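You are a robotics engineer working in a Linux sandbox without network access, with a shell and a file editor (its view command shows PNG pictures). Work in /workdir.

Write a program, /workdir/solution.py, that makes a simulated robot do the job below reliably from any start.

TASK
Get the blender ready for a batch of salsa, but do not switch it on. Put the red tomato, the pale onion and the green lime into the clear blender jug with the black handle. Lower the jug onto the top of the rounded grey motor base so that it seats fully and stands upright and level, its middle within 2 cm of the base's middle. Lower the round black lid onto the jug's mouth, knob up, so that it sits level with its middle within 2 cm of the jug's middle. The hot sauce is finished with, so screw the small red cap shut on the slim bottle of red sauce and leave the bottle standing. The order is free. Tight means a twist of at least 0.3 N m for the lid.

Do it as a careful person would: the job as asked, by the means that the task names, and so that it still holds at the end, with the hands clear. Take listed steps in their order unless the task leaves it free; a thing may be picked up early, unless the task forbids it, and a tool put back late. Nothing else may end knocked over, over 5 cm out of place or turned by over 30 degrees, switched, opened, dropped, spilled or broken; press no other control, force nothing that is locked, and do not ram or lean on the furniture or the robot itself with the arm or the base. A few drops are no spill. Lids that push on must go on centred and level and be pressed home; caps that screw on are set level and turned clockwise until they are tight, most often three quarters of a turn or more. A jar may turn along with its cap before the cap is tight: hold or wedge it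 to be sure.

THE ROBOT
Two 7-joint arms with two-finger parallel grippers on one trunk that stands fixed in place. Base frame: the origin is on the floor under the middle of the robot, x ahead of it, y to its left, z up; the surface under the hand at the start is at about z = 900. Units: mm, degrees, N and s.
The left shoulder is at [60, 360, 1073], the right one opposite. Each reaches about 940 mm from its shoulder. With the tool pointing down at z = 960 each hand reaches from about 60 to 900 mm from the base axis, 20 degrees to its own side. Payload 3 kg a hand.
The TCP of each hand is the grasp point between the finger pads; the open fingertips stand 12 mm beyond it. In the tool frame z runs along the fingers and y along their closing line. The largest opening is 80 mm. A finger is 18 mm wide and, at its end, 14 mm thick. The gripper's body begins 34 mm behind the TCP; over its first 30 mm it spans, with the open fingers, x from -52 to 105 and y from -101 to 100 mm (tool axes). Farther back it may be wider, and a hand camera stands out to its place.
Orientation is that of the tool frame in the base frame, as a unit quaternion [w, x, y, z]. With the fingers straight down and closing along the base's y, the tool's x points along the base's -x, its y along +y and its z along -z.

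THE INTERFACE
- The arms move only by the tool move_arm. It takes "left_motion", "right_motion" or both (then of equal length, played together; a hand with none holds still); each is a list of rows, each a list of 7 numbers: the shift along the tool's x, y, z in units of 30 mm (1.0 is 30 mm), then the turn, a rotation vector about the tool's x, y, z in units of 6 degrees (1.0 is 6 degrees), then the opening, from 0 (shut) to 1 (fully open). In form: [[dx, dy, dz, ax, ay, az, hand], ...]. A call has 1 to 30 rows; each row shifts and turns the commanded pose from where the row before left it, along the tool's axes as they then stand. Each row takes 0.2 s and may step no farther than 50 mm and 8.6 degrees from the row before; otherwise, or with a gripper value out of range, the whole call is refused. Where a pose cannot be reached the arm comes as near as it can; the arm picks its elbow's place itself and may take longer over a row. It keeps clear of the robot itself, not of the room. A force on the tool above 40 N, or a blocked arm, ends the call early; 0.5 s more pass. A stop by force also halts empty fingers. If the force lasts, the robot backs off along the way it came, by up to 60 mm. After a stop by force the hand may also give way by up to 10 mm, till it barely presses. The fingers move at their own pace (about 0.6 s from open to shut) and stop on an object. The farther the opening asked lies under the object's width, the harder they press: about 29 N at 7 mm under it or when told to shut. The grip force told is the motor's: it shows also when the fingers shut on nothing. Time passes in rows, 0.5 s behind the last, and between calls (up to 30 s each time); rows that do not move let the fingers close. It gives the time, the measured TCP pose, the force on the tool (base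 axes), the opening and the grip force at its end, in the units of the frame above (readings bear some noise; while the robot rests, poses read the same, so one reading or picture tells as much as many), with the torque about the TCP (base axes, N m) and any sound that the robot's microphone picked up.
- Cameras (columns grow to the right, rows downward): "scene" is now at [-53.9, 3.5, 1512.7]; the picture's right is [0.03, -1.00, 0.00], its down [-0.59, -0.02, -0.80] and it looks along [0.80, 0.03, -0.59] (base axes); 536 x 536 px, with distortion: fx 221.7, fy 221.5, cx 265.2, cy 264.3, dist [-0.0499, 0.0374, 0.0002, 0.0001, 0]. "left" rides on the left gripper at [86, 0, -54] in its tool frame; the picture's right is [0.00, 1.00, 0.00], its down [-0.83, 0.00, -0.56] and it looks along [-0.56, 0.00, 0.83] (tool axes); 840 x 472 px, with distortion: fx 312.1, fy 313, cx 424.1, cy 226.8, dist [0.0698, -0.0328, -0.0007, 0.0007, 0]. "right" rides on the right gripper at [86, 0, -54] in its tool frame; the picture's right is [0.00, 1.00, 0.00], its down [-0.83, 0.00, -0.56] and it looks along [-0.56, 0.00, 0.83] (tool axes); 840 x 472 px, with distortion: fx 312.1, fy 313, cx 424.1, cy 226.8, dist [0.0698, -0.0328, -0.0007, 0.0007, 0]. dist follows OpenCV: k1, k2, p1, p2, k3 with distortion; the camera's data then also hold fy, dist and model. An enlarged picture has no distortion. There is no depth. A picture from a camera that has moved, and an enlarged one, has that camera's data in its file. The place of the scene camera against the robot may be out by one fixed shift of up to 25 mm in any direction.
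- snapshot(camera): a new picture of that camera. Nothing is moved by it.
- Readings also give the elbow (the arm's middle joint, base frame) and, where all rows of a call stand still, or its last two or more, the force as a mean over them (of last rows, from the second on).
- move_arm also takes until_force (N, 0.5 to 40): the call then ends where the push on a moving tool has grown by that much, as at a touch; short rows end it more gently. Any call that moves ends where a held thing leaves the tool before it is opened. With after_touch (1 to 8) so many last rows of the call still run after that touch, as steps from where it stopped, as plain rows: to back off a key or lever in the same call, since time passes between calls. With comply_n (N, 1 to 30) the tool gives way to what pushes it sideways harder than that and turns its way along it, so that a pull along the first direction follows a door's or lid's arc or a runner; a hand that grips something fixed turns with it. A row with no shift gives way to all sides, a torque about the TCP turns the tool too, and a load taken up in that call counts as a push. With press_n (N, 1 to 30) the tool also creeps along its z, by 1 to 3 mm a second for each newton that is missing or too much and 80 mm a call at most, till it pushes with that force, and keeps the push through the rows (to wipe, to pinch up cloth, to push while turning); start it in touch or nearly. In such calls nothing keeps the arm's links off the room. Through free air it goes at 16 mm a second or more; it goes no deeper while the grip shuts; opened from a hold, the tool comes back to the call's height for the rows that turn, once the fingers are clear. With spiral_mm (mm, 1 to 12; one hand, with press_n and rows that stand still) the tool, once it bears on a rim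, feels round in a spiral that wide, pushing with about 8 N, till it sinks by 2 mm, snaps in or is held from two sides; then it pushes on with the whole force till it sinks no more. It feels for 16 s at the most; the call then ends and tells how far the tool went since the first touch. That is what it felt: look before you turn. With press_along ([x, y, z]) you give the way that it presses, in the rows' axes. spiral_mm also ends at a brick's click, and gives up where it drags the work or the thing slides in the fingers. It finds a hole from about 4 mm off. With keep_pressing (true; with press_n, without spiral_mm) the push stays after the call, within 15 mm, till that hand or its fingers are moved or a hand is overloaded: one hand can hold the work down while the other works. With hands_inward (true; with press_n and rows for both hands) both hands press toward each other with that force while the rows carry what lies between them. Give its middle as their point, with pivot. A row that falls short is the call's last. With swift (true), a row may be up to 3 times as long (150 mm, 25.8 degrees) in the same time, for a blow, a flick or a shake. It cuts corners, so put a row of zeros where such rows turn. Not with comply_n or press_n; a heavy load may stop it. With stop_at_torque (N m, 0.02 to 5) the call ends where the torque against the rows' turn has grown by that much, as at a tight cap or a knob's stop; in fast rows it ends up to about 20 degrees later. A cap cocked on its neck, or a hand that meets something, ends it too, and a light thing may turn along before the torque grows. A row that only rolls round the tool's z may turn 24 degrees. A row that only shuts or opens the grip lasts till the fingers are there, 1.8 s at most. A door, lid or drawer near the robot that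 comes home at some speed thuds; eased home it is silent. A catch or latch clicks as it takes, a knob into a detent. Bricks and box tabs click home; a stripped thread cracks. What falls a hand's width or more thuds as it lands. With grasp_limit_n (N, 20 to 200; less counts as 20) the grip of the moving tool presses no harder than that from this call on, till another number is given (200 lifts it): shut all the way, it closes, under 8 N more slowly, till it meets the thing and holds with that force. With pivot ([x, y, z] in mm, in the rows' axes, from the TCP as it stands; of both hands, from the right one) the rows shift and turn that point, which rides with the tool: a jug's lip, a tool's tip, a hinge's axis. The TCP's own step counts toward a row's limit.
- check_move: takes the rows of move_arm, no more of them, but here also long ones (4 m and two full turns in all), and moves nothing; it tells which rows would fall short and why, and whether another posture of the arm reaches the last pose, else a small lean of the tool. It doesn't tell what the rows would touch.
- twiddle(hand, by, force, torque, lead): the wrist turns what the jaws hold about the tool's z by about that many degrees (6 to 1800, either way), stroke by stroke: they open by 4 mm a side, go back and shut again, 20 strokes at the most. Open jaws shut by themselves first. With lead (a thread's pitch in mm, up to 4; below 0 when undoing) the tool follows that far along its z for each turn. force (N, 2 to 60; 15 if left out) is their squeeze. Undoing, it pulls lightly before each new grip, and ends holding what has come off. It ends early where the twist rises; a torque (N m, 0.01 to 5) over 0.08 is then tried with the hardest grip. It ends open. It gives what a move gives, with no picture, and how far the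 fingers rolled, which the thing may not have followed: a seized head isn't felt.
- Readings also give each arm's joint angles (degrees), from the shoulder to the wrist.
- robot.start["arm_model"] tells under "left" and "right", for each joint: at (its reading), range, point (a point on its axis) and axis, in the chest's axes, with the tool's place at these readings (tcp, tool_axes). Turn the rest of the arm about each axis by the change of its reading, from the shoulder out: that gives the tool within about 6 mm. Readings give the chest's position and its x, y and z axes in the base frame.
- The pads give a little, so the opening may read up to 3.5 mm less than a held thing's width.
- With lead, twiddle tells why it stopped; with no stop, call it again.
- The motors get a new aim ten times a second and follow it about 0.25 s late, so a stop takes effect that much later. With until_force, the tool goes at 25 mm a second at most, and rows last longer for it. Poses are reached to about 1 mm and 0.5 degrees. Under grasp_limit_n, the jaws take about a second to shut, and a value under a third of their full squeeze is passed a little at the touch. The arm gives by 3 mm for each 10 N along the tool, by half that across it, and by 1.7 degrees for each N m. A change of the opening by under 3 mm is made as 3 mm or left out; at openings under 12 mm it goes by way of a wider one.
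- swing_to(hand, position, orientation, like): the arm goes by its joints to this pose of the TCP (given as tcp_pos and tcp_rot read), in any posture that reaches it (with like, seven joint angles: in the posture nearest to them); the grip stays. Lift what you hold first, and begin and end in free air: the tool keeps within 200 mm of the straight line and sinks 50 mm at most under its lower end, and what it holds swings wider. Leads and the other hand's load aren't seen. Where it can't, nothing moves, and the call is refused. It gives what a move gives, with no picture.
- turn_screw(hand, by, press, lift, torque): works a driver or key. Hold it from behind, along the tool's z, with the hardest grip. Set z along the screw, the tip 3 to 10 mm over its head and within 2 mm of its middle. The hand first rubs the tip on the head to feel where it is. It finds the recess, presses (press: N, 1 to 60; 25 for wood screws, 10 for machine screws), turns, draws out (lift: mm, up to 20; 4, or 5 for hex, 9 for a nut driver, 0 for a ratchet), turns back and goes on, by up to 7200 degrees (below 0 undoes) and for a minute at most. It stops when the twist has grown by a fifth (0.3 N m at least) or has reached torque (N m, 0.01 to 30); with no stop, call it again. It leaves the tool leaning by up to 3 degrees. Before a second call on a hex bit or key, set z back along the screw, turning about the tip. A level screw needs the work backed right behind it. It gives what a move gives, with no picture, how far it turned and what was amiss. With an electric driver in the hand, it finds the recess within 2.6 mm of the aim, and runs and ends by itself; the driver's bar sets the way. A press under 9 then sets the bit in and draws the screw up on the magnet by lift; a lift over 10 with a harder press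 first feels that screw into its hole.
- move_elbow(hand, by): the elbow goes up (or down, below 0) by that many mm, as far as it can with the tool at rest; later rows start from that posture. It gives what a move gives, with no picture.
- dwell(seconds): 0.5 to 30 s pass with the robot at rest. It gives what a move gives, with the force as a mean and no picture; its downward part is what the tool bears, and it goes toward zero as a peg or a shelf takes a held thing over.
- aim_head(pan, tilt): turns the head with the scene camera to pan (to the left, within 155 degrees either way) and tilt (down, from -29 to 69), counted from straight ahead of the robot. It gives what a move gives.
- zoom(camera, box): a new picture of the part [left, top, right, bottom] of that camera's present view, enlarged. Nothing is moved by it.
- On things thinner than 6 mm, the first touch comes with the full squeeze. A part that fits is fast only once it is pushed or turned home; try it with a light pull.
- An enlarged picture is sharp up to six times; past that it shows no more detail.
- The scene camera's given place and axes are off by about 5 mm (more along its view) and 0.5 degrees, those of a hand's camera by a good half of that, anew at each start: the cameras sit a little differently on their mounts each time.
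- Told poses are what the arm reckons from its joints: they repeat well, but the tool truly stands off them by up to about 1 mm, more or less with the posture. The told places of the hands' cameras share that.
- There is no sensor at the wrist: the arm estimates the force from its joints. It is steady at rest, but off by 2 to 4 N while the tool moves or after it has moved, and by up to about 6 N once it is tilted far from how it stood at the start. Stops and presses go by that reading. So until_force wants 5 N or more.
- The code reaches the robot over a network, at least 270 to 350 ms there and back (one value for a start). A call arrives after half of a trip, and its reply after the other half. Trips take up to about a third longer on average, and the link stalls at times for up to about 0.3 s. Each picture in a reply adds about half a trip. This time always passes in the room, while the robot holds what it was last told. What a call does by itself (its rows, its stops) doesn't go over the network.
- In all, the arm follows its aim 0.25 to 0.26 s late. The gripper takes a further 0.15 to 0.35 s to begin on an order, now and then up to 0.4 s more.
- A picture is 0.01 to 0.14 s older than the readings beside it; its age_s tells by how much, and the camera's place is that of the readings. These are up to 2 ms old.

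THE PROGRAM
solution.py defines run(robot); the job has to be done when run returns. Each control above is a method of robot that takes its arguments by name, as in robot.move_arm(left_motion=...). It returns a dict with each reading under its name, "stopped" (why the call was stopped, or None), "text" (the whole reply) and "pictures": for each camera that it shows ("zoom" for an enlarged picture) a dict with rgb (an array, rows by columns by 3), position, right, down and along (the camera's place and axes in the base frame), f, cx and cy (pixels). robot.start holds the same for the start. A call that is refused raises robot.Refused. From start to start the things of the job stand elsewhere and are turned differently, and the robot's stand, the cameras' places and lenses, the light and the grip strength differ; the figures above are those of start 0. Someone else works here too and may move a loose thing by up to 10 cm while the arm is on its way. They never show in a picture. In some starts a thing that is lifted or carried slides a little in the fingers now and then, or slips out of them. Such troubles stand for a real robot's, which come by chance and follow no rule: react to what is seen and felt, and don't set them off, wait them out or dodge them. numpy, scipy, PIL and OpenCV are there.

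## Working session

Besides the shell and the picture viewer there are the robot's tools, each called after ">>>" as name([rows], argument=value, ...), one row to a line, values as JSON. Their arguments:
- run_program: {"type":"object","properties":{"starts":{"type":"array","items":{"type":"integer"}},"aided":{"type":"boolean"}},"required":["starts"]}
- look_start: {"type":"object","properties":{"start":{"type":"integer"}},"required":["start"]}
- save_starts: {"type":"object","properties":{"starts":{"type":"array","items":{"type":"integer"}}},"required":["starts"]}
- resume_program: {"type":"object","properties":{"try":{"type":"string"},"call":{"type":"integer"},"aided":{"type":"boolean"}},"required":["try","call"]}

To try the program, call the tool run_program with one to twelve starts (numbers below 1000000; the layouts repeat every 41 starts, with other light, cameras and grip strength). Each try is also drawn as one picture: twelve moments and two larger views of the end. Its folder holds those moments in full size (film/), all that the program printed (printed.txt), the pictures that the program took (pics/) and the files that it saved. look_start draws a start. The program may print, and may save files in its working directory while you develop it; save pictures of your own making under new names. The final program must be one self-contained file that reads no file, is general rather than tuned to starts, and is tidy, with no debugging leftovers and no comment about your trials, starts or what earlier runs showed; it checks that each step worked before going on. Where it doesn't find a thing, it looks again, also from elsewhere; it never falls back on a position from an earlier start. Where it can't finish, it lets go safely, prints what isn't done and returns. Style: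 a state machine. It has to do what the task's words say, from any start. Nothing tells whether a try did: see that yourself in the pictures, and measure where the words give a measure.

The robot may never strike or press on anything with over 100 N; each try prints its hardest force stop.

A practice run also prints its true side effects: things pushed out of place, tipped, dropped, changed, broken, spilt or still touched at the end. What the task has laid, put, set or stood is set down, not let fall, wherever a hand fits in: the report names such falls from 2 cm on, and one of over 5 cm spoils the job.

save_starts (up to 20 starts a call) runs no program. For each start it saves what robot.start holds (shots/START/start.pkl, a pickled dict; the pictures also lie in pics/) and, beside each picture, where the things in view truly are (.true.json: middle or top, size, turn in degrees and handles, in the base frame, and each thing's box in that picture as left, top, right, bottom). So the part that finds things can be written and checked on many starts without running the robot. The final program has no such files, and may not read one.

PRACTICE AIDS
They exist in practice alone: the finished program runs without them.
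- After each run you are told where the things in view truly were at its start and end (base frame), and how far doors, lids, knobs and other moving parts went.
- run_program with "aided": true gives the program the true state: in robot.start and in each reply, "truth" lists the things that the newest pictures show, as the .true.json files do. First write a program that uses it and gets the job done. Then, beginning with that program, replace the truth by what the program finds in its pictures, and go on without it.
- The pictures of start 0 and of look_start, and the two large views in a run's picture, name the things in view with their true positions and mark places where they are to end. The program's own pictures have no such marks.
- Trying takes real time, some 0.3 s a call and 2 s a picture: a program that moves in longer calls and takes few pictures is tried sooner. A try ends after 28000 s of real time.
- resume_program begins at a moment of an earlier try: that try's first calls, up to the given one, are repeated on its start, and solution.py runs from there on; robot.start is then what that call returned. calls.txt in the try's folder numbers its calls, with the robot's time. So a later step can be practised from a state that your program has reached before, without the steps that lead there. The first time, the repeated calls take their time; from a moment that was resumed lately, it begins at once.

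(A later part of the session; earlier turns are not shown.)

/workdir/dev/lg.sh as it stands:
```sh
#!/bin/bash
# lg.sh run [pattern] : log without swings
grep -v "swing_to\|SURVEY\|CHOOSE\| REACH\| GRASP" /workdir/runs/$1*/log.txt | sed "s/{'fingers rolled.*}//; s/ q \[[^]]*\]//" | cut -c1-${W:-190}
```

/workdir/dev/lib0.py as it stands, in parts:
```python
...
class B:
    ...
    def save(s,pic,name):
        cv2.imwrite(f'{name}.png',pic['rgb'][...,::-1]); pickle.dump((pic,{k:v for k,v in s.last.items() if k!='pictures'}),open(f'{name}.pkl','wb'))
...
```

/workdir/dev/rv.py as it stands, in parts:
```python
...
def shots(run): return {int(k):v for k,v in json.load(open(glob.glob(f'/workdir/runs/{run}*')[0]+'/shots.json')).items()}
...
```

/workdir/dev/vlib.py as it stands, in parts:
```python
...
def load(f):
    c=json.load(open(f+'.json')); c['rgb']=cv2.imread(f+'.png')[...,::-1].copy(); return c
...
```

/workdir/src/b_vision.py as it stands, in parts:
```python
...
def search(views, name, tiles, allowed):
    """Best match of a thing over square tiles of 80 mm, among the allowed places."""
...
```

```bash
cd /workdir && W=170 dev/lg.sh 039_start20 | grep -n -E "TROUBLE|PLAN|SEE cap|NECK|HOLD|slid" | head -60; ls runs/039_start20; cat dev/debug_tail.py
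```

```text
13:  4    6.3 PLAN jug jug -> base left cost 46 lean -10.0 place [ 730.6  233.3 1081.3] end [ 614.7  -56.1 1231.3] cpu 26
48: 37   90.2 PLAN jug onion -> jug left cost 33 lean 30.0 place [397.4 137.7 938.8] end [ 673.   -30.8 1268.8] cpu 2
70: 58  135.1 PLAN jug lime -> jug right cost 36 lean -15.0 place [407.7   6.  923. ] end [ 680.8  -32.3 1262.2] cpu 4
93: 81  184.5 PLAN jug tomato -> jug right cost 37 lean 0.0 place [ 448.1 -174.8  923. ] end [ 680.6  -34.3 1261.5] cpu 2
116:105  232.3 PLAN jug lid -> jug right cost 29 lean 25.0 place [429.  318.1 941.2] end [ 679.7  -33.5 1296.2] cpu 2
126:117  254.8   SEE slide lid 0.78 drop -1.0 belief err [ 0.9  1.  -0.3] tilt 0
128:119  260.4   SEE slide lid 0.53 drop 5.0 belief err [0.8 1.5 6.2] tilt 2
131:122  266.9   SEE slide lid 0.72 drop -3.0 belief err [1.  0.4 2.2] tilt 2
142:132  284.8 PLAN jug bottle -> counter left cost 14 lean -12.0 place [ 490.1  -28.6 1069. ] end [ 365.2  110.7 1069. ] cpu 9
163:152  326.4 PLAN jug cap -> bottle right cost 75 lean -25.0 place [ 647.3 -152.   918.2] end [ 365.5  109.5 1101.2] cpu 18
165:156  353.1   SEE cap top 0.84 at [ 650.1 -150.2  900. ] moved [2.9 1.8 0. ] err [ 0.1 -0.2  0. ] tilt 0
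167:158  357.1   SEE cap top 0.83 at [ 650.4 -151.5  900. ] moved [ 0.3 -1.3  0. ] err [ 0.4 -1.5  0. ] tilt 0
169:160  359.7   SEE cap top 0.78 at [ 650.1 -152.3  900. ] moved [-0.3 -1.6  0. ] err [ 0.1 -2.3  0. ] tilt 0
173:163  363.4   SEE slide cap 0.82 drop 0.5 belief err [-0.3 -0.7 -0.3] tilt 0
175:165  368.0   SEE slide cap 0.80 drop 0.5 belief err [ 0.3 -0.5 -0.1] tilt 1
178:167  373.0 TROUBLE carry the cap is not in the hand
186:174  381.3 PLAN jug cap -> bottle left cost 25 lean 12.0 place [542.2 130.3 917.1] end [ 365.5  109.5 1100.1] cpu 3
188:178  391.9   SEE cap top 0.86 at [543.5 132.3 900. ] moved [1.3 2.1 0. ] err [-0.5  0.3  0. ] tilt 0
190:180  395.7   SEE cap top 0.87 at [544.  132.9 900. ] moved [0.5 0.5 0. ] err [-0.   0.9  0. ] tilt 0
192:182  398.6   SEE cap top 0.86 at [543.7 132.9 900. ] moved [-0.3  0.   0. ] err [-0.3  0.9  0. ] tilt 0
196:185  402.3   SEE slide cap 0.86 drop -0.5 belief err [-0.4  1.1 -0.4] tilt 0
199:187  406.2 TROUBLE carry the cap is not in the hand
207:193  413.0 PLAN jug cap -> bottle left cost 30 lean -12.0 place [389.  181.7 917.1] end [ 365.5  109.5 1100.1] cpu 3
209:198  425.1   SEE cap top 0.80 at [392.9 184.3 900. ] moved [3.9 2.6 0. ] err [-0.1  1.3  0. ] tilt 180
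211:200  428.9   SEE cap top 0.78 at [393.4 184.8 900. ] moved [0.5 0.5 0. ] err [0.4 1.8 0. ] tilt 180
213:202  431.8   SEE cap top 0.69 at [392.9 184.6 900. ] moved [-0.5 -0.3  0. ] err [-0.1  1.6  0. ] tilt 180
217:205  435.6   SEE slide cap 0.71 drop -0.5 belief err [-0.1  0.6 -0.4] tilt 180
219:207  439.1   SEE slide cap 0.80 drop 0.0 belief err [0.1 0.9 0.2] tilt 180
221:209  441.5   SEE slide cap 0.80 drop 0.0 belief err [0.4 1.4 0.2] tilt 180
335:321  585.3 TROUBLE seat the cap did not find its seat
346:333  604.5 PLAN jug cap -> bottle left cost 32 lean -25.0 place [386.7 179.4 918.2] end [ 368.5  110.5 1101.2] cpu 3
348:337  615.1   SEE cap top 0.74 at [390.3 183.  900. ] moved [3.6 3.6 0. ] err [0.3 1.  0. ] tilt 180
350:339  619.0   SEE cap top 0.68 at [390.3 182.5 900. ] moved [ 0.  -0.5  0. ] err [0.3 0.5 0. ] tilt 180
352:341  621.8   SEE cap top 0.49 at [390.4 183.5 900. ] moved [0.  0.8 0. ] err [0.4 1.5 0. ] tilt 180
356:344  625.7   SEE slide cap 0.50 drop -1.0 belief err [ 0.3  0.4 -0.1] tilt 180
358:346  629.1   SEE slide cap 0.78 drop 0.5 belief err [-0.3  0.3  1.6] tilt 179
360:348  631.4   SEE slide cap 0.77 drop 1.0 belief err [-0.2  0.5  1. ] tilt 179
474:460  774.3 TROUBLE seat the cap did not find its seat
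485:471  792.4 PLAN jug cap -> bottle right cost 31 lean -25.0 place [386.8 181.1 918.2] end [ 368.   110.4 1101.2] cpu 4
487:476  806.3   SEE cap top 0.74 at [390.2 181.9 900. ] moved [3.4 0.8 0. ] err [-0.8 -1.1  0. ] tilt 180
489:478  810.2   SEE cap top 0.67 at [390.4 182.6 900. ] moved [0.3 0.8 0. ] err [-0.6 -0.4  0. ] tilt 180
491:480  813.0   SEE cap top 0.56 at [390.  181.7 900. ] moved [-0.3 -0.5  0. ] err [-1.  -1.3  0. ] tilt 180
495:483  817.2   SEE slide cap 0.52 drop -2.5 belief err [ 0.  -1.2 -0.9] tilt 179
497:485  820.7   SEE slide cap 0.78 drop -1.0 belief err [-0.3 -0.8 -0.7] tilt 180
499:487  822.9   SEE slide cap 0.77 drop -0.5 belief err [-0.7 -0.8 -0.2] tilt 180
613:599  972.0 TROUBLE seat the cap did not find its seat
624:610  991.8 PLAN jug cap -> bottle right cost 31 lean -25.0 place [388.6 180.5 918.2] end [ 368.   108.2 1101.2] cpu 3
626:615 1005.6   SEE cap top 0.76 at [392.2 181.3 900. ] moved [3.6 0.8 0. ] err None tilt None
628:617 1009.5   SEE cap top 0.70 at [392.4 181.8 900. ] moved [0.3 0.5 0. ] err None tilt None
630:619 1012.4   SEE cap top 0.56 at [391.8 181.8 900. ] moved [-0.5  0.3  0. ] err None tilt None
634:622 1016.5   SEE slide cap 0.56 drop -1.0 belief err [-0.5  0.3  0.5] tilt 180
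636:624 1020.0   SEE slide cap 0.78 drop -0.5 belief err [ 0.3 -0.2 -0.2] tilt 180
638:626 1022.2   SEE slide cap 0.78 drop -0.5 belief err [ 0.3 -0.1  0. ] tilt 180
752:738 1168.6 TROUBLE seat the cap did not find its seat
769:756 1189.2 PLAN jug bottle -> home left cost 5 lean -12.0 place [ 368.2  108.5 1069. ] end [ 491.3  -26.2 1069. ] cpu 3
calls.txt
film
film.png
log.txt
pics
printed.txt
shots.json
solution.py


# ======== practice-only logging
import json, time, os
np.set_printoptions(precision=1, suppress=True, linewidth=220)
_N={'tomato':'tomato','onion':'onion','lime':'lime','lid':'blender lid','jug':'blender jug','base':'blender','bottle':'hot sauce bottle','cap':'lid','cap top':'lid','cap on':'hot sauce bottle','bottle side':'hot sauce bottle','neck':'hot sauce bottle'}
_log=open('log.txt','w'); _T={}; _n=[0]; _shots={}; _clock=[0]
def L(*a): print(f'{_n[0]:3d} {_clock[0]:6.1f}',*a,file=_log,flush=True)
def _tp(n):
    t=_T.get(_N[n])
    if t is None: return None
    p=np.array(t['centre'],float)
    if n=='jug': p=p-25*heading(t['yaw'])
    p[2]=t['foot_top_z'][0]; return p
_call=Body.call
def _c(self,control,**a):
    _n[0]+=1
    try: r=_call(self,control,**a)
    except Trouble as e: L('REFUSED',e); raise
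    _clock[0]=self.now['clock']
    if control=='snapshot':
        _T.clear()
        for t in self.now.get('truth') or []: _T[t['name']]=t
        h=a['camera']; _shots[_n[0]]=dict(hand=h,shift=list(map(float,self.shift[h])),cast=list(map(float,self.cast[h])),truth=dict(_T),pos=self.now[h+'_tcp_pos'],rot=self.now[h+'_tcp_rot'],opening=self.now[h+'_opening'])
        json.dump(_shots,open('shots.json','w'))
    else:
        h=a.get('hand') or ('left' if 'left_motion' in a else 'right')
        L('   ',control,h,self.read(h,'tcp_pos'),'op',self.read(h,'opening'),'gf',self.read(h,'grip_force'),'F',self.read(h,'ft_force'),'q',self.posture(h).round().astype(int),('dq %.0f'%np.abs(self.posture(h)-a['like']).max()) if 'like' in a else '',(r or '')[:110], {k:v for k,v in self.now.items() if k in('fingers rolled','strokes')} or '',[l for l in self.now['text'].split('\n') if not l.startswith(('left','right','clock','chest','head','stopped'))] or '')
    return r
Body.call=_c
_refine=refine; _quiet=[0]
def refine(views,name,place,yaw,reach):
    r=_refine(views,name,place,yaw,reach)
    if not _quiet[0]:
        t=_tp(name); L('  SEE',name,'%.2f'%r[2],'at',r[0],'moved',r[0]-place,'err',None if t is None else r[0]-t,'tilt',_T.get(_N[name],{}).get('tilt'))
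    else: _sc.append('%s %.2f'%(name,r[2]) if reach==10 else '')
    return r
_sc=[]
_sl=slide_in_fingers
def slide_in_fingers(view,name,foot):
    r=_sl(view,name,foot); t=_tp(name); L('  SEE slide',name,'%.2f'%r[1],'drop',r[0],'belief err',None if t is None else foot-t,'tilt',_T.get(_N[name],{}).get('tilt')); return r
_sj=standing_jug
def standing_jug(view,foot,reach,filled):
    r=_sj(view,foot,reach,filled); t=_tp('jug'); L('  SEE jug rim','F' if filled else 'E','%.2f'%r[1],'at',r[0],'moved',r[0]-foot,'err',None if t is None else r[0]-t,'tilt',_T.get(_N['jug'],{}).get('tilt')); return r
_hj=hanging_jug
def hanging_jug(view,middle,drop):
    r=_hj(view,middle,drop); t=_T.get(_N['jug'],{}); R=Rotation.from_rotvec(np.cross(UP,r[1])).as_matrix(); L('  SEE jug hanging','%.2f'%r[2],'at',r[0],'lean %.1f'%np.degrees(np.arccos(r[1][2])),'middle err',None if not t else r[0]+R@(102.5*UP+25*heading(t['yaw']))-t['centre'],'tilt',t.get('tilt')); return r
_fj=fruit_in_jug
def fruit_in_jug(view,name,foot):
    r=_fj(view,name,foot); L('  SEE in jug',name,'%.2f'%r); return r
_ft=Job.find_things
def _f(self,views,names):
    _quiet[0]=1; _ft(self,views,names); _quiet[0]=0
    L('  FOUND',' '.join(f'{n}{(self.world.place[n]-_tp(n)).round().astype(int)}' if _tp(n) is not None else f'{n}@{self.world.place[n].round().astype(int)}' for n in self.world.place),'lost',self.lost); L('  CONF',' '.join(x for x in _sc if x)); _sc.clear()
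Job.find_things=_f
_search=search
def search(views,name,tiles,allowed):
    r=_search(views,name,tiles,allowed); t=_tp(name); L('  SEARCH',name,len(views),'%.2f'%r[2],r[0],'true',t); return r
def _wrap(name):
    f=getattr(Job,name)
    def g(self):
        t0=time.process_time(); L(name.upper())
        try: r=f(self)
        except Trouble as e: L('TROUBLE',name,e); raise
        if name=='orient': L('room',self.world.origin,self.world.turn,self.body.shift)
        if name=='choose' and r=='reach':
            p=self.plan; L('PLAN',self.steps[0],p.name,'->',p.goal,p.hand,'cost %.0f'%p.cost,'lean',p.get('lean'),'place',p.place,'end',p.get('end'),'cpu %.0f'%(time.process_time()-t0))
        return r
    setattr(Job,name,g)
for _s in 'orient survey choose reach grasp carry lower seat release screw recover give_up report'.split(): _wrap(_s)
```

```bash
cd /workdir && W=220 dev/lg.sh 039_start20 | sed -n 163,225p; cat runs/039_start20/printed.txt | head -30; ls runs/039_start20/pics | head -100
```

```text
152  326.4 PLAN jug cap -> bottle right cost 75 lean -25.0 place [ 647.3 -152.   918.2] end [ 365.5  109.5 1101.2] cpu 18
155  353.1     move_arm right [ 646.8 -190.4 1000.4] op 51.7 gf 0.1 F [0.  0.  1.5]    
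156  353.1   SEE cap top 0.84 at [ 650.1 -150.2  900. ] moved [2.9 1.8 0. ] err [ 0.1 -0.2  0. ] tilt 0
157  357.1     move_arm right [ 650.7 -162.9  944.8] op 51.7 gf 0.1 F [0.2 0.1 1.2]    
158  357.1   SEE cap top 0.83 at [ 650.4 -151.5  900. ] moved [ 0.3 -1.3  0. ] err [ 0.4 -1.5  0. ] tilt 0
159  359.7     move_arm right [ 650.7 -150.7  917.5] op 51.7 gf 0.3 F [-0.9 -0.1  0.7]    
160  359.7   SEE cap top 0.78 at [ 650.1 -152.3  900. ] moved [-0.3 -1.6  0. ] err [ 0.1 -2.3  0. ] tilt 0
161  361.9     move_arm right [ 650.6 -150.8  917.8] op 26.6 gf 37.6 F [-1.  -0.1  0.6]    
161  361.9 CARRY
162  363.4     move_arm right [ 650.7 -150.7  940.9] op 26.6 gf 38.2 F [0.6 1.3 0.7]    
163  363.4   SEE slide cap 0.82 drop 0.5 belief err [-0.3 -0.7 -0.3] tilt 0
164  368.0     move_arm right [ 466.2 -215.4 1174.1] op 26.6 gf 37.9 F [ 0.4 -0.1  0. ]    
165  368.0   SEE slide cap 0.80 drop 0.5 belief err [ 0.3 -0.5 -0.1] tilt 1
166  371.8     move_arm right [ 397.6    8.7 1140.9] op 0.0 gf 28.6 F [0.3 0.  1.2]  stopped in row 13 (right hand): the held thing left the tool; the commanded pose is now the measured one  ['heard: thud']
167  373.0     move_arm right [ 397.5    8.5 1140.7] op 0.0 gf 28.6 F [ 0.5 -0.6  0.8]    ['heard: thud, thud']
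167  373.0 TROUBLE carry the cap is not in the hand
167  373.0 RECOVER
168  374.9     move_arm right [ 397.5    8.5 1140.7] op 51.7 gf 0.1 F [ 0.5 -0.6  0.8]    
169  375.9     move_arm right [ 397.5    8.5 1140.7] op 51.7 gf 0.0 F [ 0.5 -0.6  0.7]    
172  381.3     move_arm right [ 310.2 -330.2 1399.8] op 79.7 gf 0.0 F [ 0.6  0.5 -1. ]    
174  381.3   SEARCH cap 2 0.77 [542.2 130.3 900. ] true None
174  381.3   FOUND lid[0 0 0] jug[1 0 0] base[-2 -1  0] bottle[-2  1  0] cap@[542 130 900] lost set()
174  381.3   CONF lid 0.00 lid 0.23 jug 0.65 jug 0.59 bottle 0.42 bottle 0.59 cap 0.02 cap 0.01
174  381.3 PLAN jug cap -> bottle left cost 25 lean 12.0 place [542.2 130.3 917.1] end [ 365.5  109.5 1100.1] cpu 3
177  391.9     move_arm left [ 559.9  127.  1004.8] op 51.8 gf 0.0 F [-0.5  0.9 -0.1]    
178  391.9   SEE cap top 0.86 at [543.5 132.3 900. ] moved [1.3 2.1 0. ] err [-0.5  0.3  0. ] tilt 0
179  395.7     move_arm left [550.1 131.2 947.2] op 51.8 gf 0.0 F [-0.7 -0.9  0.7]    
180  395.7   SEE cap top 0.87 at [544.  132.9 900. ] moved [0.5 0.5 0. ] err [-0.   0.9  0. ] tilt 0
181  398.6     move_arm left [543.6 132.9 916.8] op 51.8 gf 0.0 F [-0.5  0.4  1. ]    
182  398.6   SEE cap top 0.86 at [543.7 132.9 900. ] moved [-0.3  0.   0. ] err [-0.3  0.9  0. ] tilt 0
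183  400.8     move_arm left [543.6 132.8 917. ] op 26.9 gf 38.0 F [-0.5  0.4  1. ]    
183  400.8 CARRY
184  402.3     move_arm left [544.6 133.1 939.7] op 26.9 gf 38.1 F [-0.6  0.7  0.5]    
185  402.3   SEE slide cap 0.86 drop -0.5 belief err [-0.4  1.1 -0.4] tilt 0
186  405.0     move_arm left [ 487.8  157.4 1041.4] op 0.0 gf 29.1 F [-0.1 -0.4  0.4]  stopped in row 7 (left hand): the held thing left the tool; the commanded pose is now the measured one  
187  406.2     move_arm left [ 487.9  157.3 1041.4] op 0.0 gf 28.9 F [-0.4 -0.4  0.5]    
187  406.2 TROUBLE carry the cap is not in the hand
187  406.2 RECOVER
188  408.1     move_arm left [ 487.9  157.3 1041.5] op 52.2 gf 0.1 F [-0.2 -0.4  0.5]    
189  409.1     move_arm left [ 487.9  157.3 1041.5] op 52.2 gf 0.2 F [-0.4 -0.5  0.4]    
191  413.0     move_arm left [ 309.9  329.7 1400. ] op 80.0 gf 0.0 F [-0.8  0.1  0.3]    
193  413.0   SEARCH cap 2 0.40 [389.  181.7 900. ] true None
193  413.0   FOUND lid[0 0 0] jug[1 0 0] base[-2 -1  0] bottle[-2  1  0] cap@[389 182 900] lost set()
193  413.0   CONF lid 0.00 lid 0.23 jug 0.65 jug 0.59 bottle 0.42 bottle 0.59 cap 0.01 cap 0.01
193  413.0 PLAN jug cap -> bottle left cost 30 lean -12.0 place [389.  181.7 917.1] end [ 365.5  109.5 1100.1] cpu 3
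197  425.1     move_arm left [ 405.1  191.2 1005.3] op 52.0 gf 0.2 F [0.3 0.2 2. ]    
198  425.1   SEE cap top 0.80 at [392.9 184.3 900. ] moved [3.9 2.6 0. ] err [-0.1  1.3  0. ] tilt 180
199  428.9     move_arm left [398.6 187.  946.7] op 52.0 gf 0.0 F [1.4 1.6 2.3]    
200  428.9   SEE cap top 0.78 at [393.4 184.8 900. ] moved [0.5 0.5 0. ] err [0.4 1.8 0. ] tilt 180
201  431.8     move_arm left [392.7 185.3 916.8] op 52.0 gf 0.0 F [-0.3  0.6  2. ]    
202  431.8   SEE cap top 0.69 at [392.9 184.6 900. ] moved [-0.5 -0.3  0. ] err [-0.1  1.6  0. ] tilt 180
203  434.2     move_arm left [392.8 185.2 916.9] op 26.6 gf 38.0 F [-0.2  0.5  2.3]    
203  434.2 CARRY
204  435.6     move_arm left [394.  184.7 939.7] op 26.6 gf 38.5 F [0.4 0.8 1.4]    
205  435.6   SEE slide cap 0.71 drop -0.5 belief err [-0.1  0.6 -0.4] tilt 180
206  439.1     move_arm left [ 345.1  204.8 1124.3] op 26.6 gf 37.9 F [-0.4  0.2 -0.8]    
207  439.1   SEE slide cap 0.80 drop 0.0 belief err [0.1 0.9 0.2] tilt 180
208  441.5     move_arm left [ 364.3  109.5 1124.3] op 26.6 gf 38.1 F [-0.8  1.1  1.1]    
209  441.5   SEE slide cap 0.80 drop 0.0 belief err [0.4 1.4 0.2] tilt 180
209  441.5 SEAT
210  441.5   SEE neck 0.56 at [368.5 110.5 900. ] moved [3. 1. 0.] err [0.5 1.5 0. ] tilt 0
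211  444.1     move_arm left [ 368.9  110.7 1104.8] op 26.6 gf 37.8 F [-0.2 -0.7  1.1]    
212  445.9     move_arm left [ 368.9  110.2 1099.9] op 26.6 gf 38.0 F [ 0.2 -1.7  1.1]  stopped in row 5 (left hand): the force on the tool changed by as much as was asked; the commanded pose now li  
carry: the cap is not in the hand
carry: the cap is not in the hand
seat: the cap did not find its seat
seat: the cap did not find its seat
seat: the cap did not find its seat
seat: the cap did not find its seat
Not done: the cap is not on the bottle; the cap is not screwed tight.
000_left.json
000_left.png
000_right.json
000_right.png
000_scene.json
000_scene.png
004_left.json
004_left.png
005_right.json
005_right.png
012_left.json
012_left.png
014_left.json
014_left.png
017_left.json
017_left.png
020_left.json
020_left.png
023_right.json
023_right.png
025_left.json
025_left.png
029_left.json
029_left.png
033_left.json
033_left.png
034_right.json
034_right.png
035_left.json
035_left.png
040_left.json
040_left.png
045_left.json
045_left.png
046_right.json
046_right.png
051_left.json
051_left.png
054_left.json
054_left.png
056_left.json
056_left.png
065_left.json
065_left.png
070_left.json
070_left.png
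073_left.json
073_left.png
075_right.json
075_right.png
080_right.json
080_right.png
082_right.json
082_right.png
085_right.json
085_right.png
092_right.json
092_right.png
097_right.json
097_right.png
102_left.json
102_left.png
103_right.json
103_right.png
108_right.json
108_right.png
110_right.json
110_right.png
112_right.json
112_right.png
121_right.json
121_right.png
125_right.json
125_right.png
130_left.json
130_left.png
131_right.json
131_right.png
137_right.json
137_right.png
139_right.json
139_right.png
141_right.json
141_right.png
144_right.json
144_right.png
147_right.json
147_right.png
150_right.json
150_right.png
156_right.json
156_right.png
160_left.json
160_left.png
161_right.json
161_right.png
165_left.json
165_left.png
167_left.json
167_left.png
```

```bash
cd /workdir && grep -h "TROUBLE" runs/03[0-9]_start*/log.txt | sed -E 's/^ *[0-9]+ +[0-9.]+ //' | sort | uniq -c | sort -rn; grep -l "is not in the hand" runs/03[0-9]_start*/log.txt
```

```text
      6 TROUBLE seat the cap did not find its seat
      3 TROUBLE reach the bottle is not where it was expected
      2 TROUBLE carry the cap is not in the hand
      1 TROUBLE reach the lime is not where it was expected
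      1 TROUBLE reach the lid is not where it was expected
      1 TROUBLE reach the jug is not where it was expected
      1 TROUBLE lower the bottle met something on the way down
      1 TROUBLE carry the lid is not in the hand
runs/038_start7/log.txt
runs/039_start20/log.txt
```

```bash
cd /workdir && grep -H "left the tool" runs/0[2-3][0-9]_start*/log.txt | sed -E 's/ q \[[^]]*\]//; s/stopped in row ([0-9]+) .*left the tool.*one/row \1/' | cut -c1-200; ls runs | tail -60 | tr '\n' ' '
```

```text
runs/020_start1/log.txt:162  340.3     move_arm right [ 424.2 -241.1  929.1] op 57.1 gf 16.6 F [-2.6 -0.3  1. ]  row 2 {'fingers rolled': 252.0, 'strokes': 5} 
runs/020_start2/log.txt: 90  190.2     move_arm right [ 457.8 -252.8 1272.5] op 61.4 gf 3.6 F [ 0.6 -0.6 -1.2]  row 17  
runs/020_start2/log.txt: 90  190.2 TROUBLE carry row 17
runs/020_start2/log.txt:107  223.2     move_arm right [ 456.5 -250.9  929.4] op 61.3 gf 4.0 F [-0.3 -2.5 -0.1]  row 2  
runs/020_start4/log.txt: 91  203.0     move_arm right [ 543.2 -231.   929.1] op 62.3 gf 2.2 F [-0.8  0.2  2.4]  row 2  
runs/020_start5/log.txt: 88  187.9     move_arm left [ 400.7 -164.4  929.1] op 56.2 gf 19.5 F [1.  0.5 1.6]  row 2  
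runs/020_start5/log.txt: 90  190.5     move_arm left [ 400.7 -164.4  929.1] op 53.4 gf 20.7 F [1.2 0.2 1.3]  row 2  
runs/020_start5/log.txt: 92  193.1     move_arm left [ 400.7 -164.4  929.1] op 50.9 gf 23.7 F [1.1 0.2 1.6]  row 2  
runs/020_start5/log.txt: 94  195.8     move_arm left [ 400.7 -164.5  929. ] op 48.3 gf 26.6 F [1.3 0.2 1.3]  row 2  
runs/025_start10/log.txt:190  416.6     move_arm right [ 494.9 -238.7  928.7] op 63.3 gf 1.7 F [-1.3 -1.6  1.2]  row 2 {'fingers rolled': 242.0, 'strokes': 5} 
runs/025_start10/log.txt:197  426.8     move_arm right [ 494.5 -239.1  996.6] op 61.8 gf 0.1 F [-1.6 -0.4 -1. ]  row 3 {'fingers rolled': 242.0, 'strokes': 5} 
runs/025_start10/log.txt:215  458.4     move_arm right [ 514.  -221.7  928.3] op 63.6 gf 1.4 F [-0.4 -0.5  1.7]  row 2 {'fingers rolled': 242.0, 'strokes': 5} 
runs/025_start10/log.txt:239  498.5     move_arm right [ 500.3 -218.2  928.6] op 62.2 gf 2.7 F [-1.7 -0.3  0.5]  row 2 {'fingers rolled': 242.0, 'strokes': 5} 
runs/025_start10/log.txt:241  501.1     move_arm right [ 500.2 -218.5  951.3] op 61.8 gf 0.1 F [-1.8 -2.2  0.8]  row 3 {'fingers rolled': 242.0, 'strokes': 5} 
runs/025_start6/log.txt:151  328.1     move_arm right [ 756.6 -131.5 1297.8] op 62.6 gf 0.0 F [ 1.2 -0.9  0.4]  row 3  
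runs/025_start7/log.txt: 15   56.1     move_arm right [ 740.9 -187.  1123. ] op 0.0 gf 33.8 F [-0.9  0.9 -0.5]  row 4  
runs/025_start7/log.txt:227  497.8     move_arm right [ 402.4 -206.7  928.2] op 58.1 gf 16.8 F [-0.7  0.5 -0.6]  row 2 {'fingers rolled': 275.0, 'strokes': 5} 
runs/025_start8/log.txt:101  236.9     move_arm right [ 538.  -188.   929.3] op 61.6 gf 4.5 F [0.2 0.3 0.1]  row 2  
runs/025_start9/log.txt:117  256.2     move_arm right [ 522.3 -316.5  928.8] op 63.2 gf 2.8 F [-0.3 -0.9 -0.3]  row 2  
runs/038_start10/log.txt:206  425.7     move_arm right [ 495.2 -237.9  922.9] op 62.9 gf 0.1 F [-0.4 -1.   0.9]  row 2 {'fingers rolled': 257.0, 'strokes': 4} 
runs/038_start12/log.txt:165  346.3     move_arm left [ 396.  -171.7  923.2] op 63.4 gf 3.1 F [0.2 0.  0.4]  row 2 {'fingers rolled': 280.0, 'strokes': 4} 
runs/038_start13/log.txt: 87  198.7     move_arm right [ 535.8 -238.1  922.6] op 63.0 gf 2.7 F [-0.6 -0.9  0.8]  row 2  
runs/038_start7/log.txt:215  464.7     move_arm right [ 437.2  233.8 1031.6] op 0.0 gf 32.5 F [ 0.6  0.5 -0.2]  row 5 {'fingers rolled': 265.0, 'strokes': 5} 
runs/039_start20/log.txt:166  371.8     move_arm right [ 397.6    8.7 1140.9] op 0.0 gf 28.6 F [0.3 0.  1.2]  row 13  ['heard: thud']
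runs/039_start20/log.txt:186  405.0     move_arm left [ 487.8  157.4 1041.4] op 0.0 gf 29.1 F [-0.1 -0.4  0.4]  row 7  
runs/039_start25/log.txt: 95  215.7     move_arm right [ 446.2 -270.5  923. ] op 63.4 gf 3.6 F [-2.   1.8  0.4]  row 2  
runs/039_start27/log.txt: 93  219.0     move_arm right [ 505.4 -248.5  922.8] op 62.9 gf 4.3 F [ 0.1 -0.1  0.5]  row 2  
runs/039_start28/log.txt:237  498.3     move_arm right [ 487.6 -317.4  922.9] op 63.8 gf 1.2 F [ 0.4 -0.2 -0.1]  row 2 {'fingers rolled': 266.0, 'strokes': 4} 
011_start4 012_start0 013_start3 014_start13 014_start36 015_start0 016_start0 016_start4 017_start0 018_start0 019_start0 019_start1 019_start3 020_start0 020_start1 020_start2 020_start4 020_start5 021_start5 022_start5 023_start5 024_start5 025_start0 025_start10 025_start6 025_start7 025_start8 025_start9 026_start5 027_start5 028_start0 029_start9 030_start9 031_start0 032_start5 033_start5 034_start0 035_start9 036_start9 037_start9 038_start10 038_start11 038_start12 038_start13 038_start14 038_start15 038_start16 038_start7 039_start17 039_start18 039_start19 039_start20 039_start21 039_start22 039_start23 039_start24 039_start25 039_start26 039_start27 039_start28 
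```

```bash
cd /workdir && python3 - <<'E'
from PIL import Image
ims=[Image.open(f'runs/039_start20/pics/{n}.png') for n in ('163_right','165_right','185_left','202_left')] if False else None
import glob
print(sorted(glob.glob('runs/039_start20/pics/1[5-9]*.png'))+sorted(glob.glob('runs/039_start20/pics/20*.png')))
E
sed -n 155,210p runs/039_start20/calls.txt | cut -c1-150
```

```text
['runs/039_start20/pics/150_right.png', 'runs/039_start20/pics/156_right.png', 'runs/039_start20/pics/160_left.png', 'runs/039_start20/pics/161_right.png', 'runs/039_start20/pics/165_left.png', 'runs/039_start20/pics/167_left.png', 'runs/039_start20/pics/169_left.png', 'runs/039_start20/pics/178_left.png', 'runs/039_start20/pics/182_left.png', 'runs/039_start20/pics/183_right.png', 'runs/039_start20/pics/188_right.png', 'runs/039_start20/pics/190_right.png', 'runs/039_start20/pics/192_right.png', 'runs/039_start20/pics/195_right.png', 'runs/039_start20/pics/198_right.png', 'runs/039_start20/pics/206_left.png', 'runs/039_start20/pics/207_right.png']
155 353.1 s move_arm
156 353.4 s snapshot
157 357.1 s move_arm
158 357.5 s snapshot
159 359.7 s move_arm
160 360.1 s snapshot
161 361.9 s move_arm
162 363.4 s move_arm
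163 363.7 s snapshot
164 368.0 s move_arm
165 368.4 s snapshot
166 371.8 s move_arm
167 373.0 s move_arm
168 374.9 s move_arm
169 375.9 s move_arm
170 377.8 s swing_to
171 379.6 s swing_to
172 381.3 s move_arm
173 381.6 s snapshot
174 382.2 s snapshot
175 388.5 s swing_to
176 390.2 s swing_to
177 391.9 s move_arm
178 392.2 s snapshot
179 395.7 s move_arm
180 396.1 s snapshot
181 398.6 s move_arm
182 398.9 s snapshot
183 400.8 s move_arm
184 402.3 s move_arm
185 402.6 s snapshot
186 405.0 s move_arm
187 406.2 s move_arm
188 408.1 s move_arm
189 409.1 s move_arm
190 411.4 s swing_to
191 413.0 s move_arm
192 413.4 s snapshot
193 413.9 s snapshot
194 420.0 s swing_to
195 422.1 s swing_to
196 423.4 s swing_to
197 425.1 s move_arm
198 425.4 s snapshot
199 428.9 s move_arm
200 429.3 s snapshot
201 431.8 s move_arm
202 432.1 s snapshot
203 434.2 s move_arm
204 435.6 s move_arm
205 436.0 s snapshot
206 439.1 s move_arm
207 439.4 s snapshot
208 441.5 s move_arm
209 441.9 s snapshot
210 442.4 s snapshot
```

```bash
cd /workdir && python3 - <<'E'
import glob,re
for f in sorted(glob.glob('runs/0[2-3][0-9]_start*/log.txt')):
    out=[]
    for l in open(f):
        m=re.search(r'^\s*(\d+)\s+([\d.]+)\s+SEE slide (\w+) ([\d.]+) drop ([-\d.]+) belief err \[(.*?)\] tilt (\S+)',l)
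        if m:
            e=[float(x) for x in m[6].split()]
            out.append((m[1],m[3],float(m[5]),e,m[7]))
    if any(abs(o[3][2])>2 for o in out):
        print(f); 
        for o in out: print('   ',o)
E
grep -h "hanging" runs/03[89]*/log.txt | awk '{print}' | sed -E 's/ +/ /g' | awk '{for(i=1;i<=NF;i++) if($i=="lean") printf "%s ", $(i+1)} END {print ""}'
```

```text
runs/020_start2/log.txt
    ('133', 'lid', 3.5, [-2.1, -3.6, 0.9], '1')
    ('135', 'lid', -5.5, [-1.9, -3.4, 0.2], '1')
    ('138', 'lid', 3.0, [-2.1, -2.6, 4.8], '0')
    ('140', 'lid', 3.5, [-2.5, -2.2, 4.5], '0')
    ('161', 'cap', 0.5, [1.0, -2.7, -0.5], '0')
    ('163', 'cap', 0.5, [1.5, -2.5, -0.8], '0')
    ('165', 'cap', 1.0, [2.4, -1.6, -0.2], '0')
runs/020_start4/log.txt
    ('116', 'lid', -0.5, [-0.1, 1.2, 1.1], '1')
    ('118', 'lid', 1.5, [0.8, 0.3, 0.7], '1')
    ('120', 'lid', 3.0, [1.2, 0.3, 2.6], '1')
    ('161', 'cap', 0.0, [-0.8, -0.4, 0.8], '0')
    ('163', 'cap', 0.5, [-0.7, -0.5, 0.1], '0')
    ('165', 'cap', 1.0, [-0.1, -0.6, 0.3], '0')
runs/025_start8/log.txt
    ('126', 'lid', 0.5, [0.4, 0.6, 1.0], '0')
    ('128', 'lid', -0.5, [0.4, 1.6, 1.4], '0')
    ('130', 'lid', 1.0, [0.7, 0.5, 2.1], '1')
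    ('171', 'cap', -1.0, [0.1, -1.0, -1.0], '1')
    ('173', 'cap', -1.0, [-0.4, -0.7, -0.6], '1')
    ('175', 'cap', 0.5, [0.5, -0.6, 0.9], '1')
runs/039_start19/log.txt
    ('116', 'lid', -2.0, [-0.3, -0.8, -0.0], '0')
    ('118', 'lid', -2.0, [-0.5, -1.4, 1.0], '0')
    ('120', 'lid', -2.0, [-1.0, -0.8, 2.1], '1')
    ('141', 'cap', -0.5, [-0.1, 0.9, -1.0], '0')
    ('143', 'cap', 0.0, [-0.4, 0.8, -0.7], '0')
    ('145', 'cap', -0.5, [-0.7, 1.8, -0.9], '0')
runs/039_start20/log.txt
    ('117', 'lid', -1.0, [0.9, 1.0, -0.3], '0')
    ('119', 'lid', 5.0, [0.8, 1.5, 6.2], '2')
    ('122', 'lid', -3.0, [1.0, 0.4, 2.2], '2')
    ('163', 'cap', 0.5, [-0.3, -0.7, -0.3], '0')
    ('165', 'cap', 0.5, [0.3, -0.5, -0.1], '1')
    ('185', 'cap', -0.5, [-0.4, 1.1, -0.4], '0')
    ('205', 'cap', -0.5, [-0.1, 0.6, -0.4], '180')
    ('207', 'cap', 0.0, [0.1, 0.9, 0.2], '180')
    ('209', 'cap', 0.0, [0.4, 1.4, 0.2], '180')
    ('344', 'cap', -1.0, [0.3, 0.4, -0.1], '180')
    ('346', 'cap', 0.5, [-0.3, 0.3, 1.6], '179')
    ('348', 'cap', 1.0, [-0.2, 0.5, 1.0], '179')
    ('483', 'cap', -2.5, [0.0, -1.2, -0.9], '179')
    ('485', 'cap', -1.0, [-0.3, -0.8, -0.7], '180')
    ('487', 'cap', -0.5, [-0.7, -0.8, -0.2], '180')
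    ('622', 'cap', -1.0, [-0.5, 0.3, 0.5], '180')
    ('624', 'cap', -0.5, [0.3, -0.2, -0.2], '180')
    ('626', 'cap', -0.5, [0.3, -0.1, 0.0], '180')
runs/039_start24/log.txt
    ('118', 'lid', 0.0, [-2.0, 0.3, 0.6], '0')
    ('120', 'lid', 1.0, [-1.1, 0.3, 0.1], '0')
    ('122', 'lid', 4.5, [-1.8, 0.2, 4.2], '0')
    ('142', 'cap', 0.0, [-0.4, 0.4, -0.7], '0')
    ('144', 'cap', 0.0, [-0.5, 0.5, -0.5], '0')
    ('146', 'cap', -0.5, [0.6, -0.3, -0.4], '1')
runs/039_start25/log.txt
    ('123', 'lid', 2.5, [2.3, -2.1, 2.3], '1')
    ('125', 'lid', 3.0, [2.2, -1.6, 1.5], '0')
    ('127', 'lid', 4.0, [2.7, -1.6, 1.8], '0')
    ('169', 'cap', 0.5, [-0.3, -2.4, -0.3], '0')
    ('171', 'cap', 1.0, [0.3, -2.8, 0.0], '0')
    ('173', 'cap', 0.5, [-0.0, -2.3, -0.7], '0')
    ('175', 'cap', 0.5, [-0.1, -2.5, -0.5], '0')
runs/039_start27/log.txt
    ('120', 'lid', 2.5, [0.7, 0.6, 0.8], '0')
    ('122', 'lid', 3.5, [0.7, 0.8, 1.6], '0')
    ('124', 'lid', 1.0, [0.4, -0.5, 1.2], '0')
    ('126', 'lid', 1.5, [1.3, 0.1, 2.4], '0')
    ('168', 'cap', 1.0, [0.8, -1.4, 0.5], '0')
    ('170', 'cap', 1.0, [-0.2, -1.2, 0.1], '0')
    ('172', 'cap', 1.5, [0.2, -0.9, 0.6], '0')
    ('174', 'cap', 2.0, [-0.4, -0.7, 0.2], '0')
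7.7 2.1 2.0 1.0 4.9 1.3 0.6 1.0 0.4 4.5 1.9 3.2 2.8 4.9 4.8 12.8 2.3 1.2 0.3 0.3 4.3 2.2 2.7 1.8 0.2 5.3 2.4 1.6 0.4 0.4 5.3 1.2 0.9 2.9 0.3 0.2 6.9 2.2 0.8 0.4 0.9 7.3 3.0 3.5 3.3 0.1 6.1 1.8 0.5 0.4 8.2 0.7 0.5 0.9 0.7 6.9 5.2 5.9 2.4 5.5 4.2 2.3 2.2 0.5 0.3 7.4 0.4 0.3 1.4 0.5 10.6 1.7 3.2 1.4 1.4 5.4 1.1 1.0 1.0 1.0 7.5 3.5 1.1 2.0 2.3 5.7 0.4 1.1 1.8 1.9 6.3 1.0 0.4 1.2 1.1 8.4 3.1 0.4 0.2 6.4 2.4 1.5 0.7 1.6 0.9 
```

View /workdir/runs/039_start20/film.png

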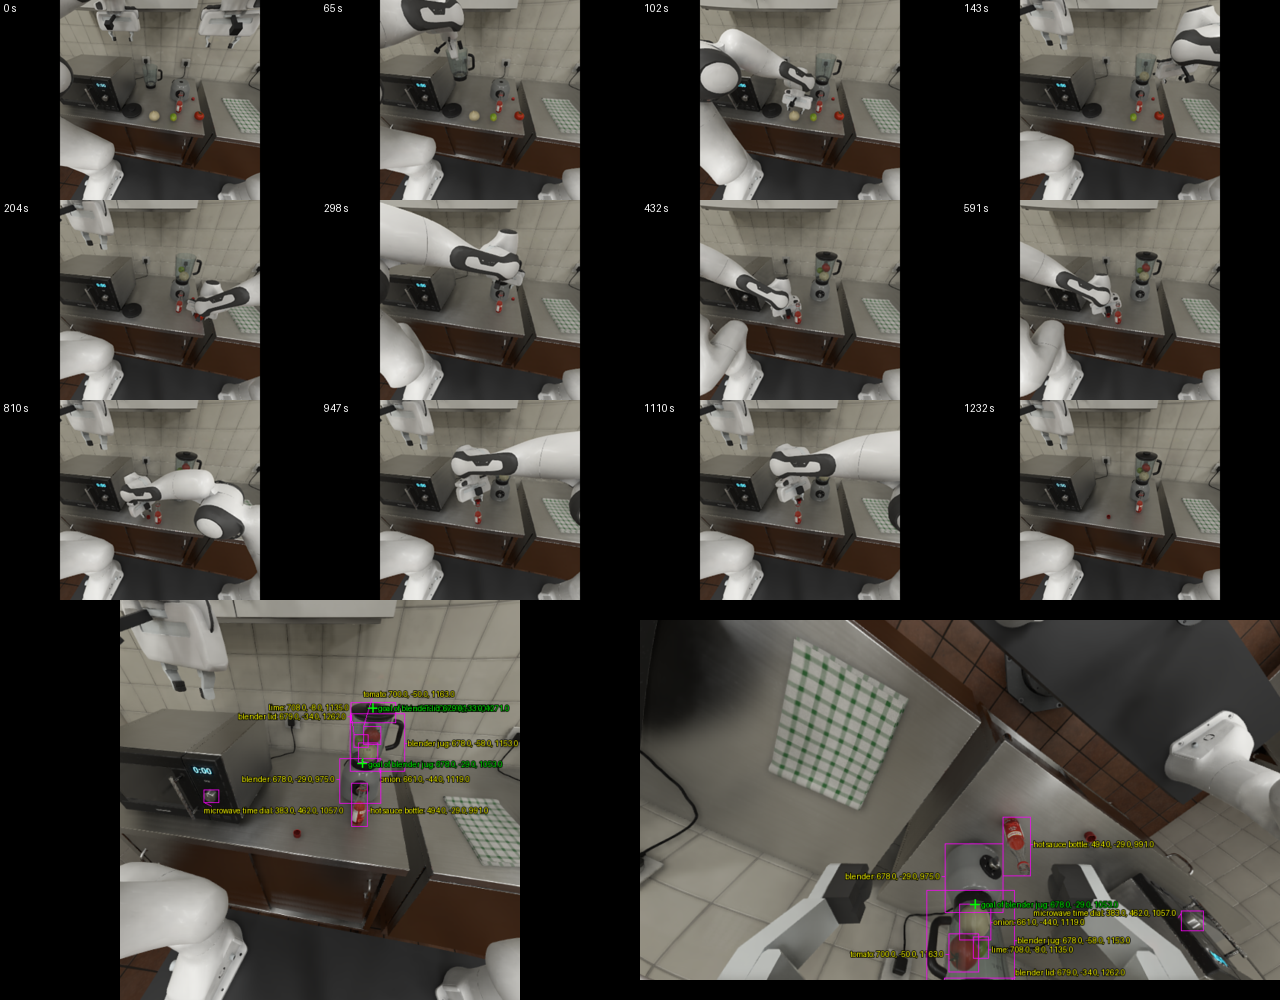

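```bash
cd /workdir && cat > solution.py <<'E'
import numpy as np
from scipy.spatial.transform import Rotation
from PIL import Image
def run(robot):
    s=robot.start
    r=robot.dwell(seconds=0.5) if False else None
    p=np.array([466.2,-215.4,1174.1])
    r=robot.move_arm(right_motion=[[0,0,0,0,0,0,0]])
    R=Rotation.from_quat(np.roll(r['right_tcp_rot'],-1)).as_matrix()
    d=np.array([-5.3,17,-2.6])@R/30
    for i in range(9):
        r=robot.move_arm(right_motion=[[*d,0,0,0,0]]*2)
        t=robot.snapshot(camera='right')
        Image.fromarray(t['pictures']['right']['rgb']).save(f'x{i}.png')
        c=[x for x in t.get('truth',[]) if x['name']=='lid']
        print(i,r['clock'],r['right_tcp_pos'],r['right_opening'],r['right_grip_force'],r['stopped'],[(x['centre'],x.get('tilt')) for x in c])
E
python3 -c "
import json
s=json.load(open('runs/039_start20/shots.json'))
for k in ('163','165','185','198'): print(k,s[k]['pos'],s[k]['rot'],s[k]['truth'].get('lid'))
"; cat dev/build.sh; ls dev
```

```text
163 [650.7, -150.7, 940.9] [-0.152, 0.691, -0.69, -0.154] {'name': 'lid', 'centre': [651.0, -150.0, 932.0], 'size': [28.0, 28.0, 18.0], 'yaw': -90.0, 'tilt': 0, 'foot_top_z': [923.0, 941.0]}
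165 [466.2, -215.4, 1174.1] [-0.154, 0.691, -0.69, -0.15] {'name': 'lid', 'centre': [466.0, -215.0, 1166.0], 'size': [28.0, 28.0, 18.0], 'yaw': -90.0, 'tilt': 1, 'foot_top_z': [1156.0, 1175.0]}
185 [544.6, 133.1, 939.7] [-0.104, 0.088, 0.991, 0.009] {'name': 'lid', 'centre': [545.0, 132.0, 932.0], 'size': [28.0, 28.0, 18.0], 'yaw': -52.0, 'tilt': 0, 'foot_top_z': [923.0, 941.0]}
198 [405.1, 191.2, 1005.3] [0.026, 0.96, 0.26, -0.099] {'name': 'lid', 'centre': [393.0, 183.0, 909.0], 'size': [28.0, 28.0, 18.0], 'yaw': -147.0, 'tilt': 180, 'foot_top_z': [900.0, 918.0]}
#!/bin/bash
cd /workdir; cat src/a_head.py src/b_vision.py src/c_model.py src/d_plan.py src/e_job.py > solution.py
[ "$1" = final ] || cat dev/debug_tail.py >> solution.py
python3 -m py_compile solution.py && wc -l solution.py
b1.py
build.sh
c10.py
c11.py
c9.py
conf.py
cp.sh
debug_tail.py
dry.py
e1.py
e10.py
e2.py
e3.py
e4.py
e5.py
e6.py
e7.py
e8.py
e9.py
fing.py
fr.sh
j1.py
j2.py
j3.py
j4.py
j5.py
j6.py
j7.py
j8.py
k1.py
k2.py
kin0.py
lg.sh
lib0.py
mk.sh
mont.py
par.sh
pdbg.py
ptest.py
ptest2.py
ptest3.py
r2.py
rect.py
rooms.pkl
rv.py
sh.py
sub.py
summ.py
summ2.py
tr.sh
tri.py
vlib.py
vtest0.py
vtest1.py
vtest2.py
vtest3.py
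vtest4.py
x1.py
x_close.py
```

>>> resume_program(try="039_start20", call=165, aided=true)

```text
start 20: the program ran to its end; ended at 388 s after 19 calls; force stops 0; side effects: none; picture: runs/040_start20/film.png
truly, at the start (base frame, mm): tomato middle [451.0, -173.0, 925.0], turned 5.0 degrees; blender jug middle [795.0, 233.0, 1003.0], turned -90.0 degrees; onion middle [394.0, 140.0, 939.0], turned 155.0 degrees; lime middle [409.0, 7.0, 923.0], turned 9.0 degrees; blender middle [678.0, -29.0, 975.0], turned -91.0 degrees; blender lid middle [431.0, 319.0, 919.0], turned 87.0 degrees; hot sauce bottle middle [493.0, -27.0, 991.0], turned -23.0 degrees; microwave time dial middle [383.0, 462.0, 1057.0], turned to 0.0 degrees (shut 0.0, open 330.0); blender drive middle [678.0, -29.0, 1046.0], turned to -0.0 degrees (shut 0.0, open 180.0); blender speed dial middle [585.0, -28.0, 985.0], turned to 0.0 degrees (shut 0.0, open 120.0)
truly, at the end (base frame, mm): tomato middle [700.0, -50.0, 1163.0], turned 167.0 degrees; blender jug middle [678.0, -58.0, 1153.0], turned -91.0 degrees; onion middle [661.0, -44.0, 1119.0], turned -24.0 degrees; lime middle [708.0, -8.0, 1135.0], turned 152.0 degrees; blender middle [678.0, -29.0, 975.0], turned -91.0 degrees; blender lid middle [679.0, -34.0, 1262.0], turned 75.0 degrees; hot sauce bottle middle [368.0, 109.0, 991.0], turned -22.0 degrees; blender speed dial middle [585.0, -28.0, 985.0], turned to 0.0 degrees (shut 0.0, open 120.0); blender drive middle [678.0, -29.0, 1046.0], turned to 0.0 degrees (shut 0.0, open 180.0); microwave time dial middle [383.0, 462.0, 1057.0], turned to 0.0 degrees (shut 0.0, open 330.0); microwave start button middle [392.0, 440.0, 949.0], slid to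 -0.0 (shut 0.0, open 2.0); microwave stop button middle [392.0, 484.0, 949.0], slid to -0.0 (shut 0.0, open 2.0)
truly, parts that move: microwave time dial turns from 0 (shut) to 330 (open) degrees: 0 at the start, 0 to 0 on the way, 0 at the end; blender drive turns from 0 (shut) to 180 (open) degrees: -0 at the start, -0 to -0 on the way, 0 at the end; blender speed dial turns from 0 (shut) to 120 (open) degrees: 0 at the start, 0 to 0 on the way, 0 at the end; microwave start button slides from 0 (shut) to 2 (open) mm: -0 at the start, -0 to -0 on the way, -0 at the end; microwave stop button slides from 0 (shut) to 2 (open) mm: -0 at the start, -0 to -0 on the way, -0 at the end; right steel cupboard sliding door slides from 0 (shut) to 440 (open) mm: 0 at the start, 0 to 0 on the way, 0 at the end; microwave door turns from 0 (shut) to 100 (open) degrees: 0 at the start, 0 to 0 on the way, 0 at the end; microwave turntable turns from 0 (shut) to 90 (open) degrees: 0 at the start, 0 to 0 on the way, 0 at the end
0 370.9 [456.3, -180.7, 1169.2] 26.6 37.9 None [([456.0, -180.0, 1160.0], 1)]
1 373.0 [445.2, -146.9, 1164.0] 26.6 38.9 None [([445.0, -146.0, 1155.0], 1)]
2 375.1 [434.6, -112.6, 1158.4] 26.6 38.1 None [([435.0, -112.0, 1150.0], 1)]
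3 377.1 [424.2, -78.3, 1153.2] 26.6 37.7 None [([424.0, -77.0, 1144.0], 1)]
4 379.2 [413.8, -43.9, 1148.6] 26.6 38.7 None [([414.0, -43.0, 1140.0], 1)]
5 381.4 [402.9, -10.1, 1142.7] 0.0 28.3 stopped in row 2 (right hand): the held thing left the tool; the commanded pose is now the measured one []
6 383.5 [392.7, 24.5, 1137.2] 0.0 28.8 None []
7 385.6 [381.7, 58.2, 1132.5] 0.0 29.5 None []
8 387.7 [370.6, 92.9, 1126.6] 0.0 28.9 None []
```

```bash
cd /workdir && cat > solution.py <<'E'
import numpy as np
from scipy.spatial.transform import Rotation
def run(robot):
    r=robot.start
    R=Rotation.from_quat(np.roll(r['right_tcp_rot'],-1)).as_matrix() if 'right_tcp_rot' in r else Rotation.from_quat(np.roll([-0.154, 0.691, -0.69, -0.15],-1)).as_matrix()
    d=np.array([-5.3,17,-2.6])@R/30
    r=robot.move_arm(right_motion=[[*d,0,0,0,0]]*10)
    for i in range(12):
        r=robot.move_arm(right_motion=[[*(d/5),0,0,0,0]])
        t=robot.snapshot(camera='right')
        c=[x for x in t.get('truth',[]) if x['name']=='lid']
        print(i,r['clock'],r['right_tcp_pos'],r['right_opening'],r['right_grip_force'],r['stopped'],[(x['centre'],x.get('tilt')) for x in c])
        if r['right_opening']<5: break
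E
```

```text
(no output)
```

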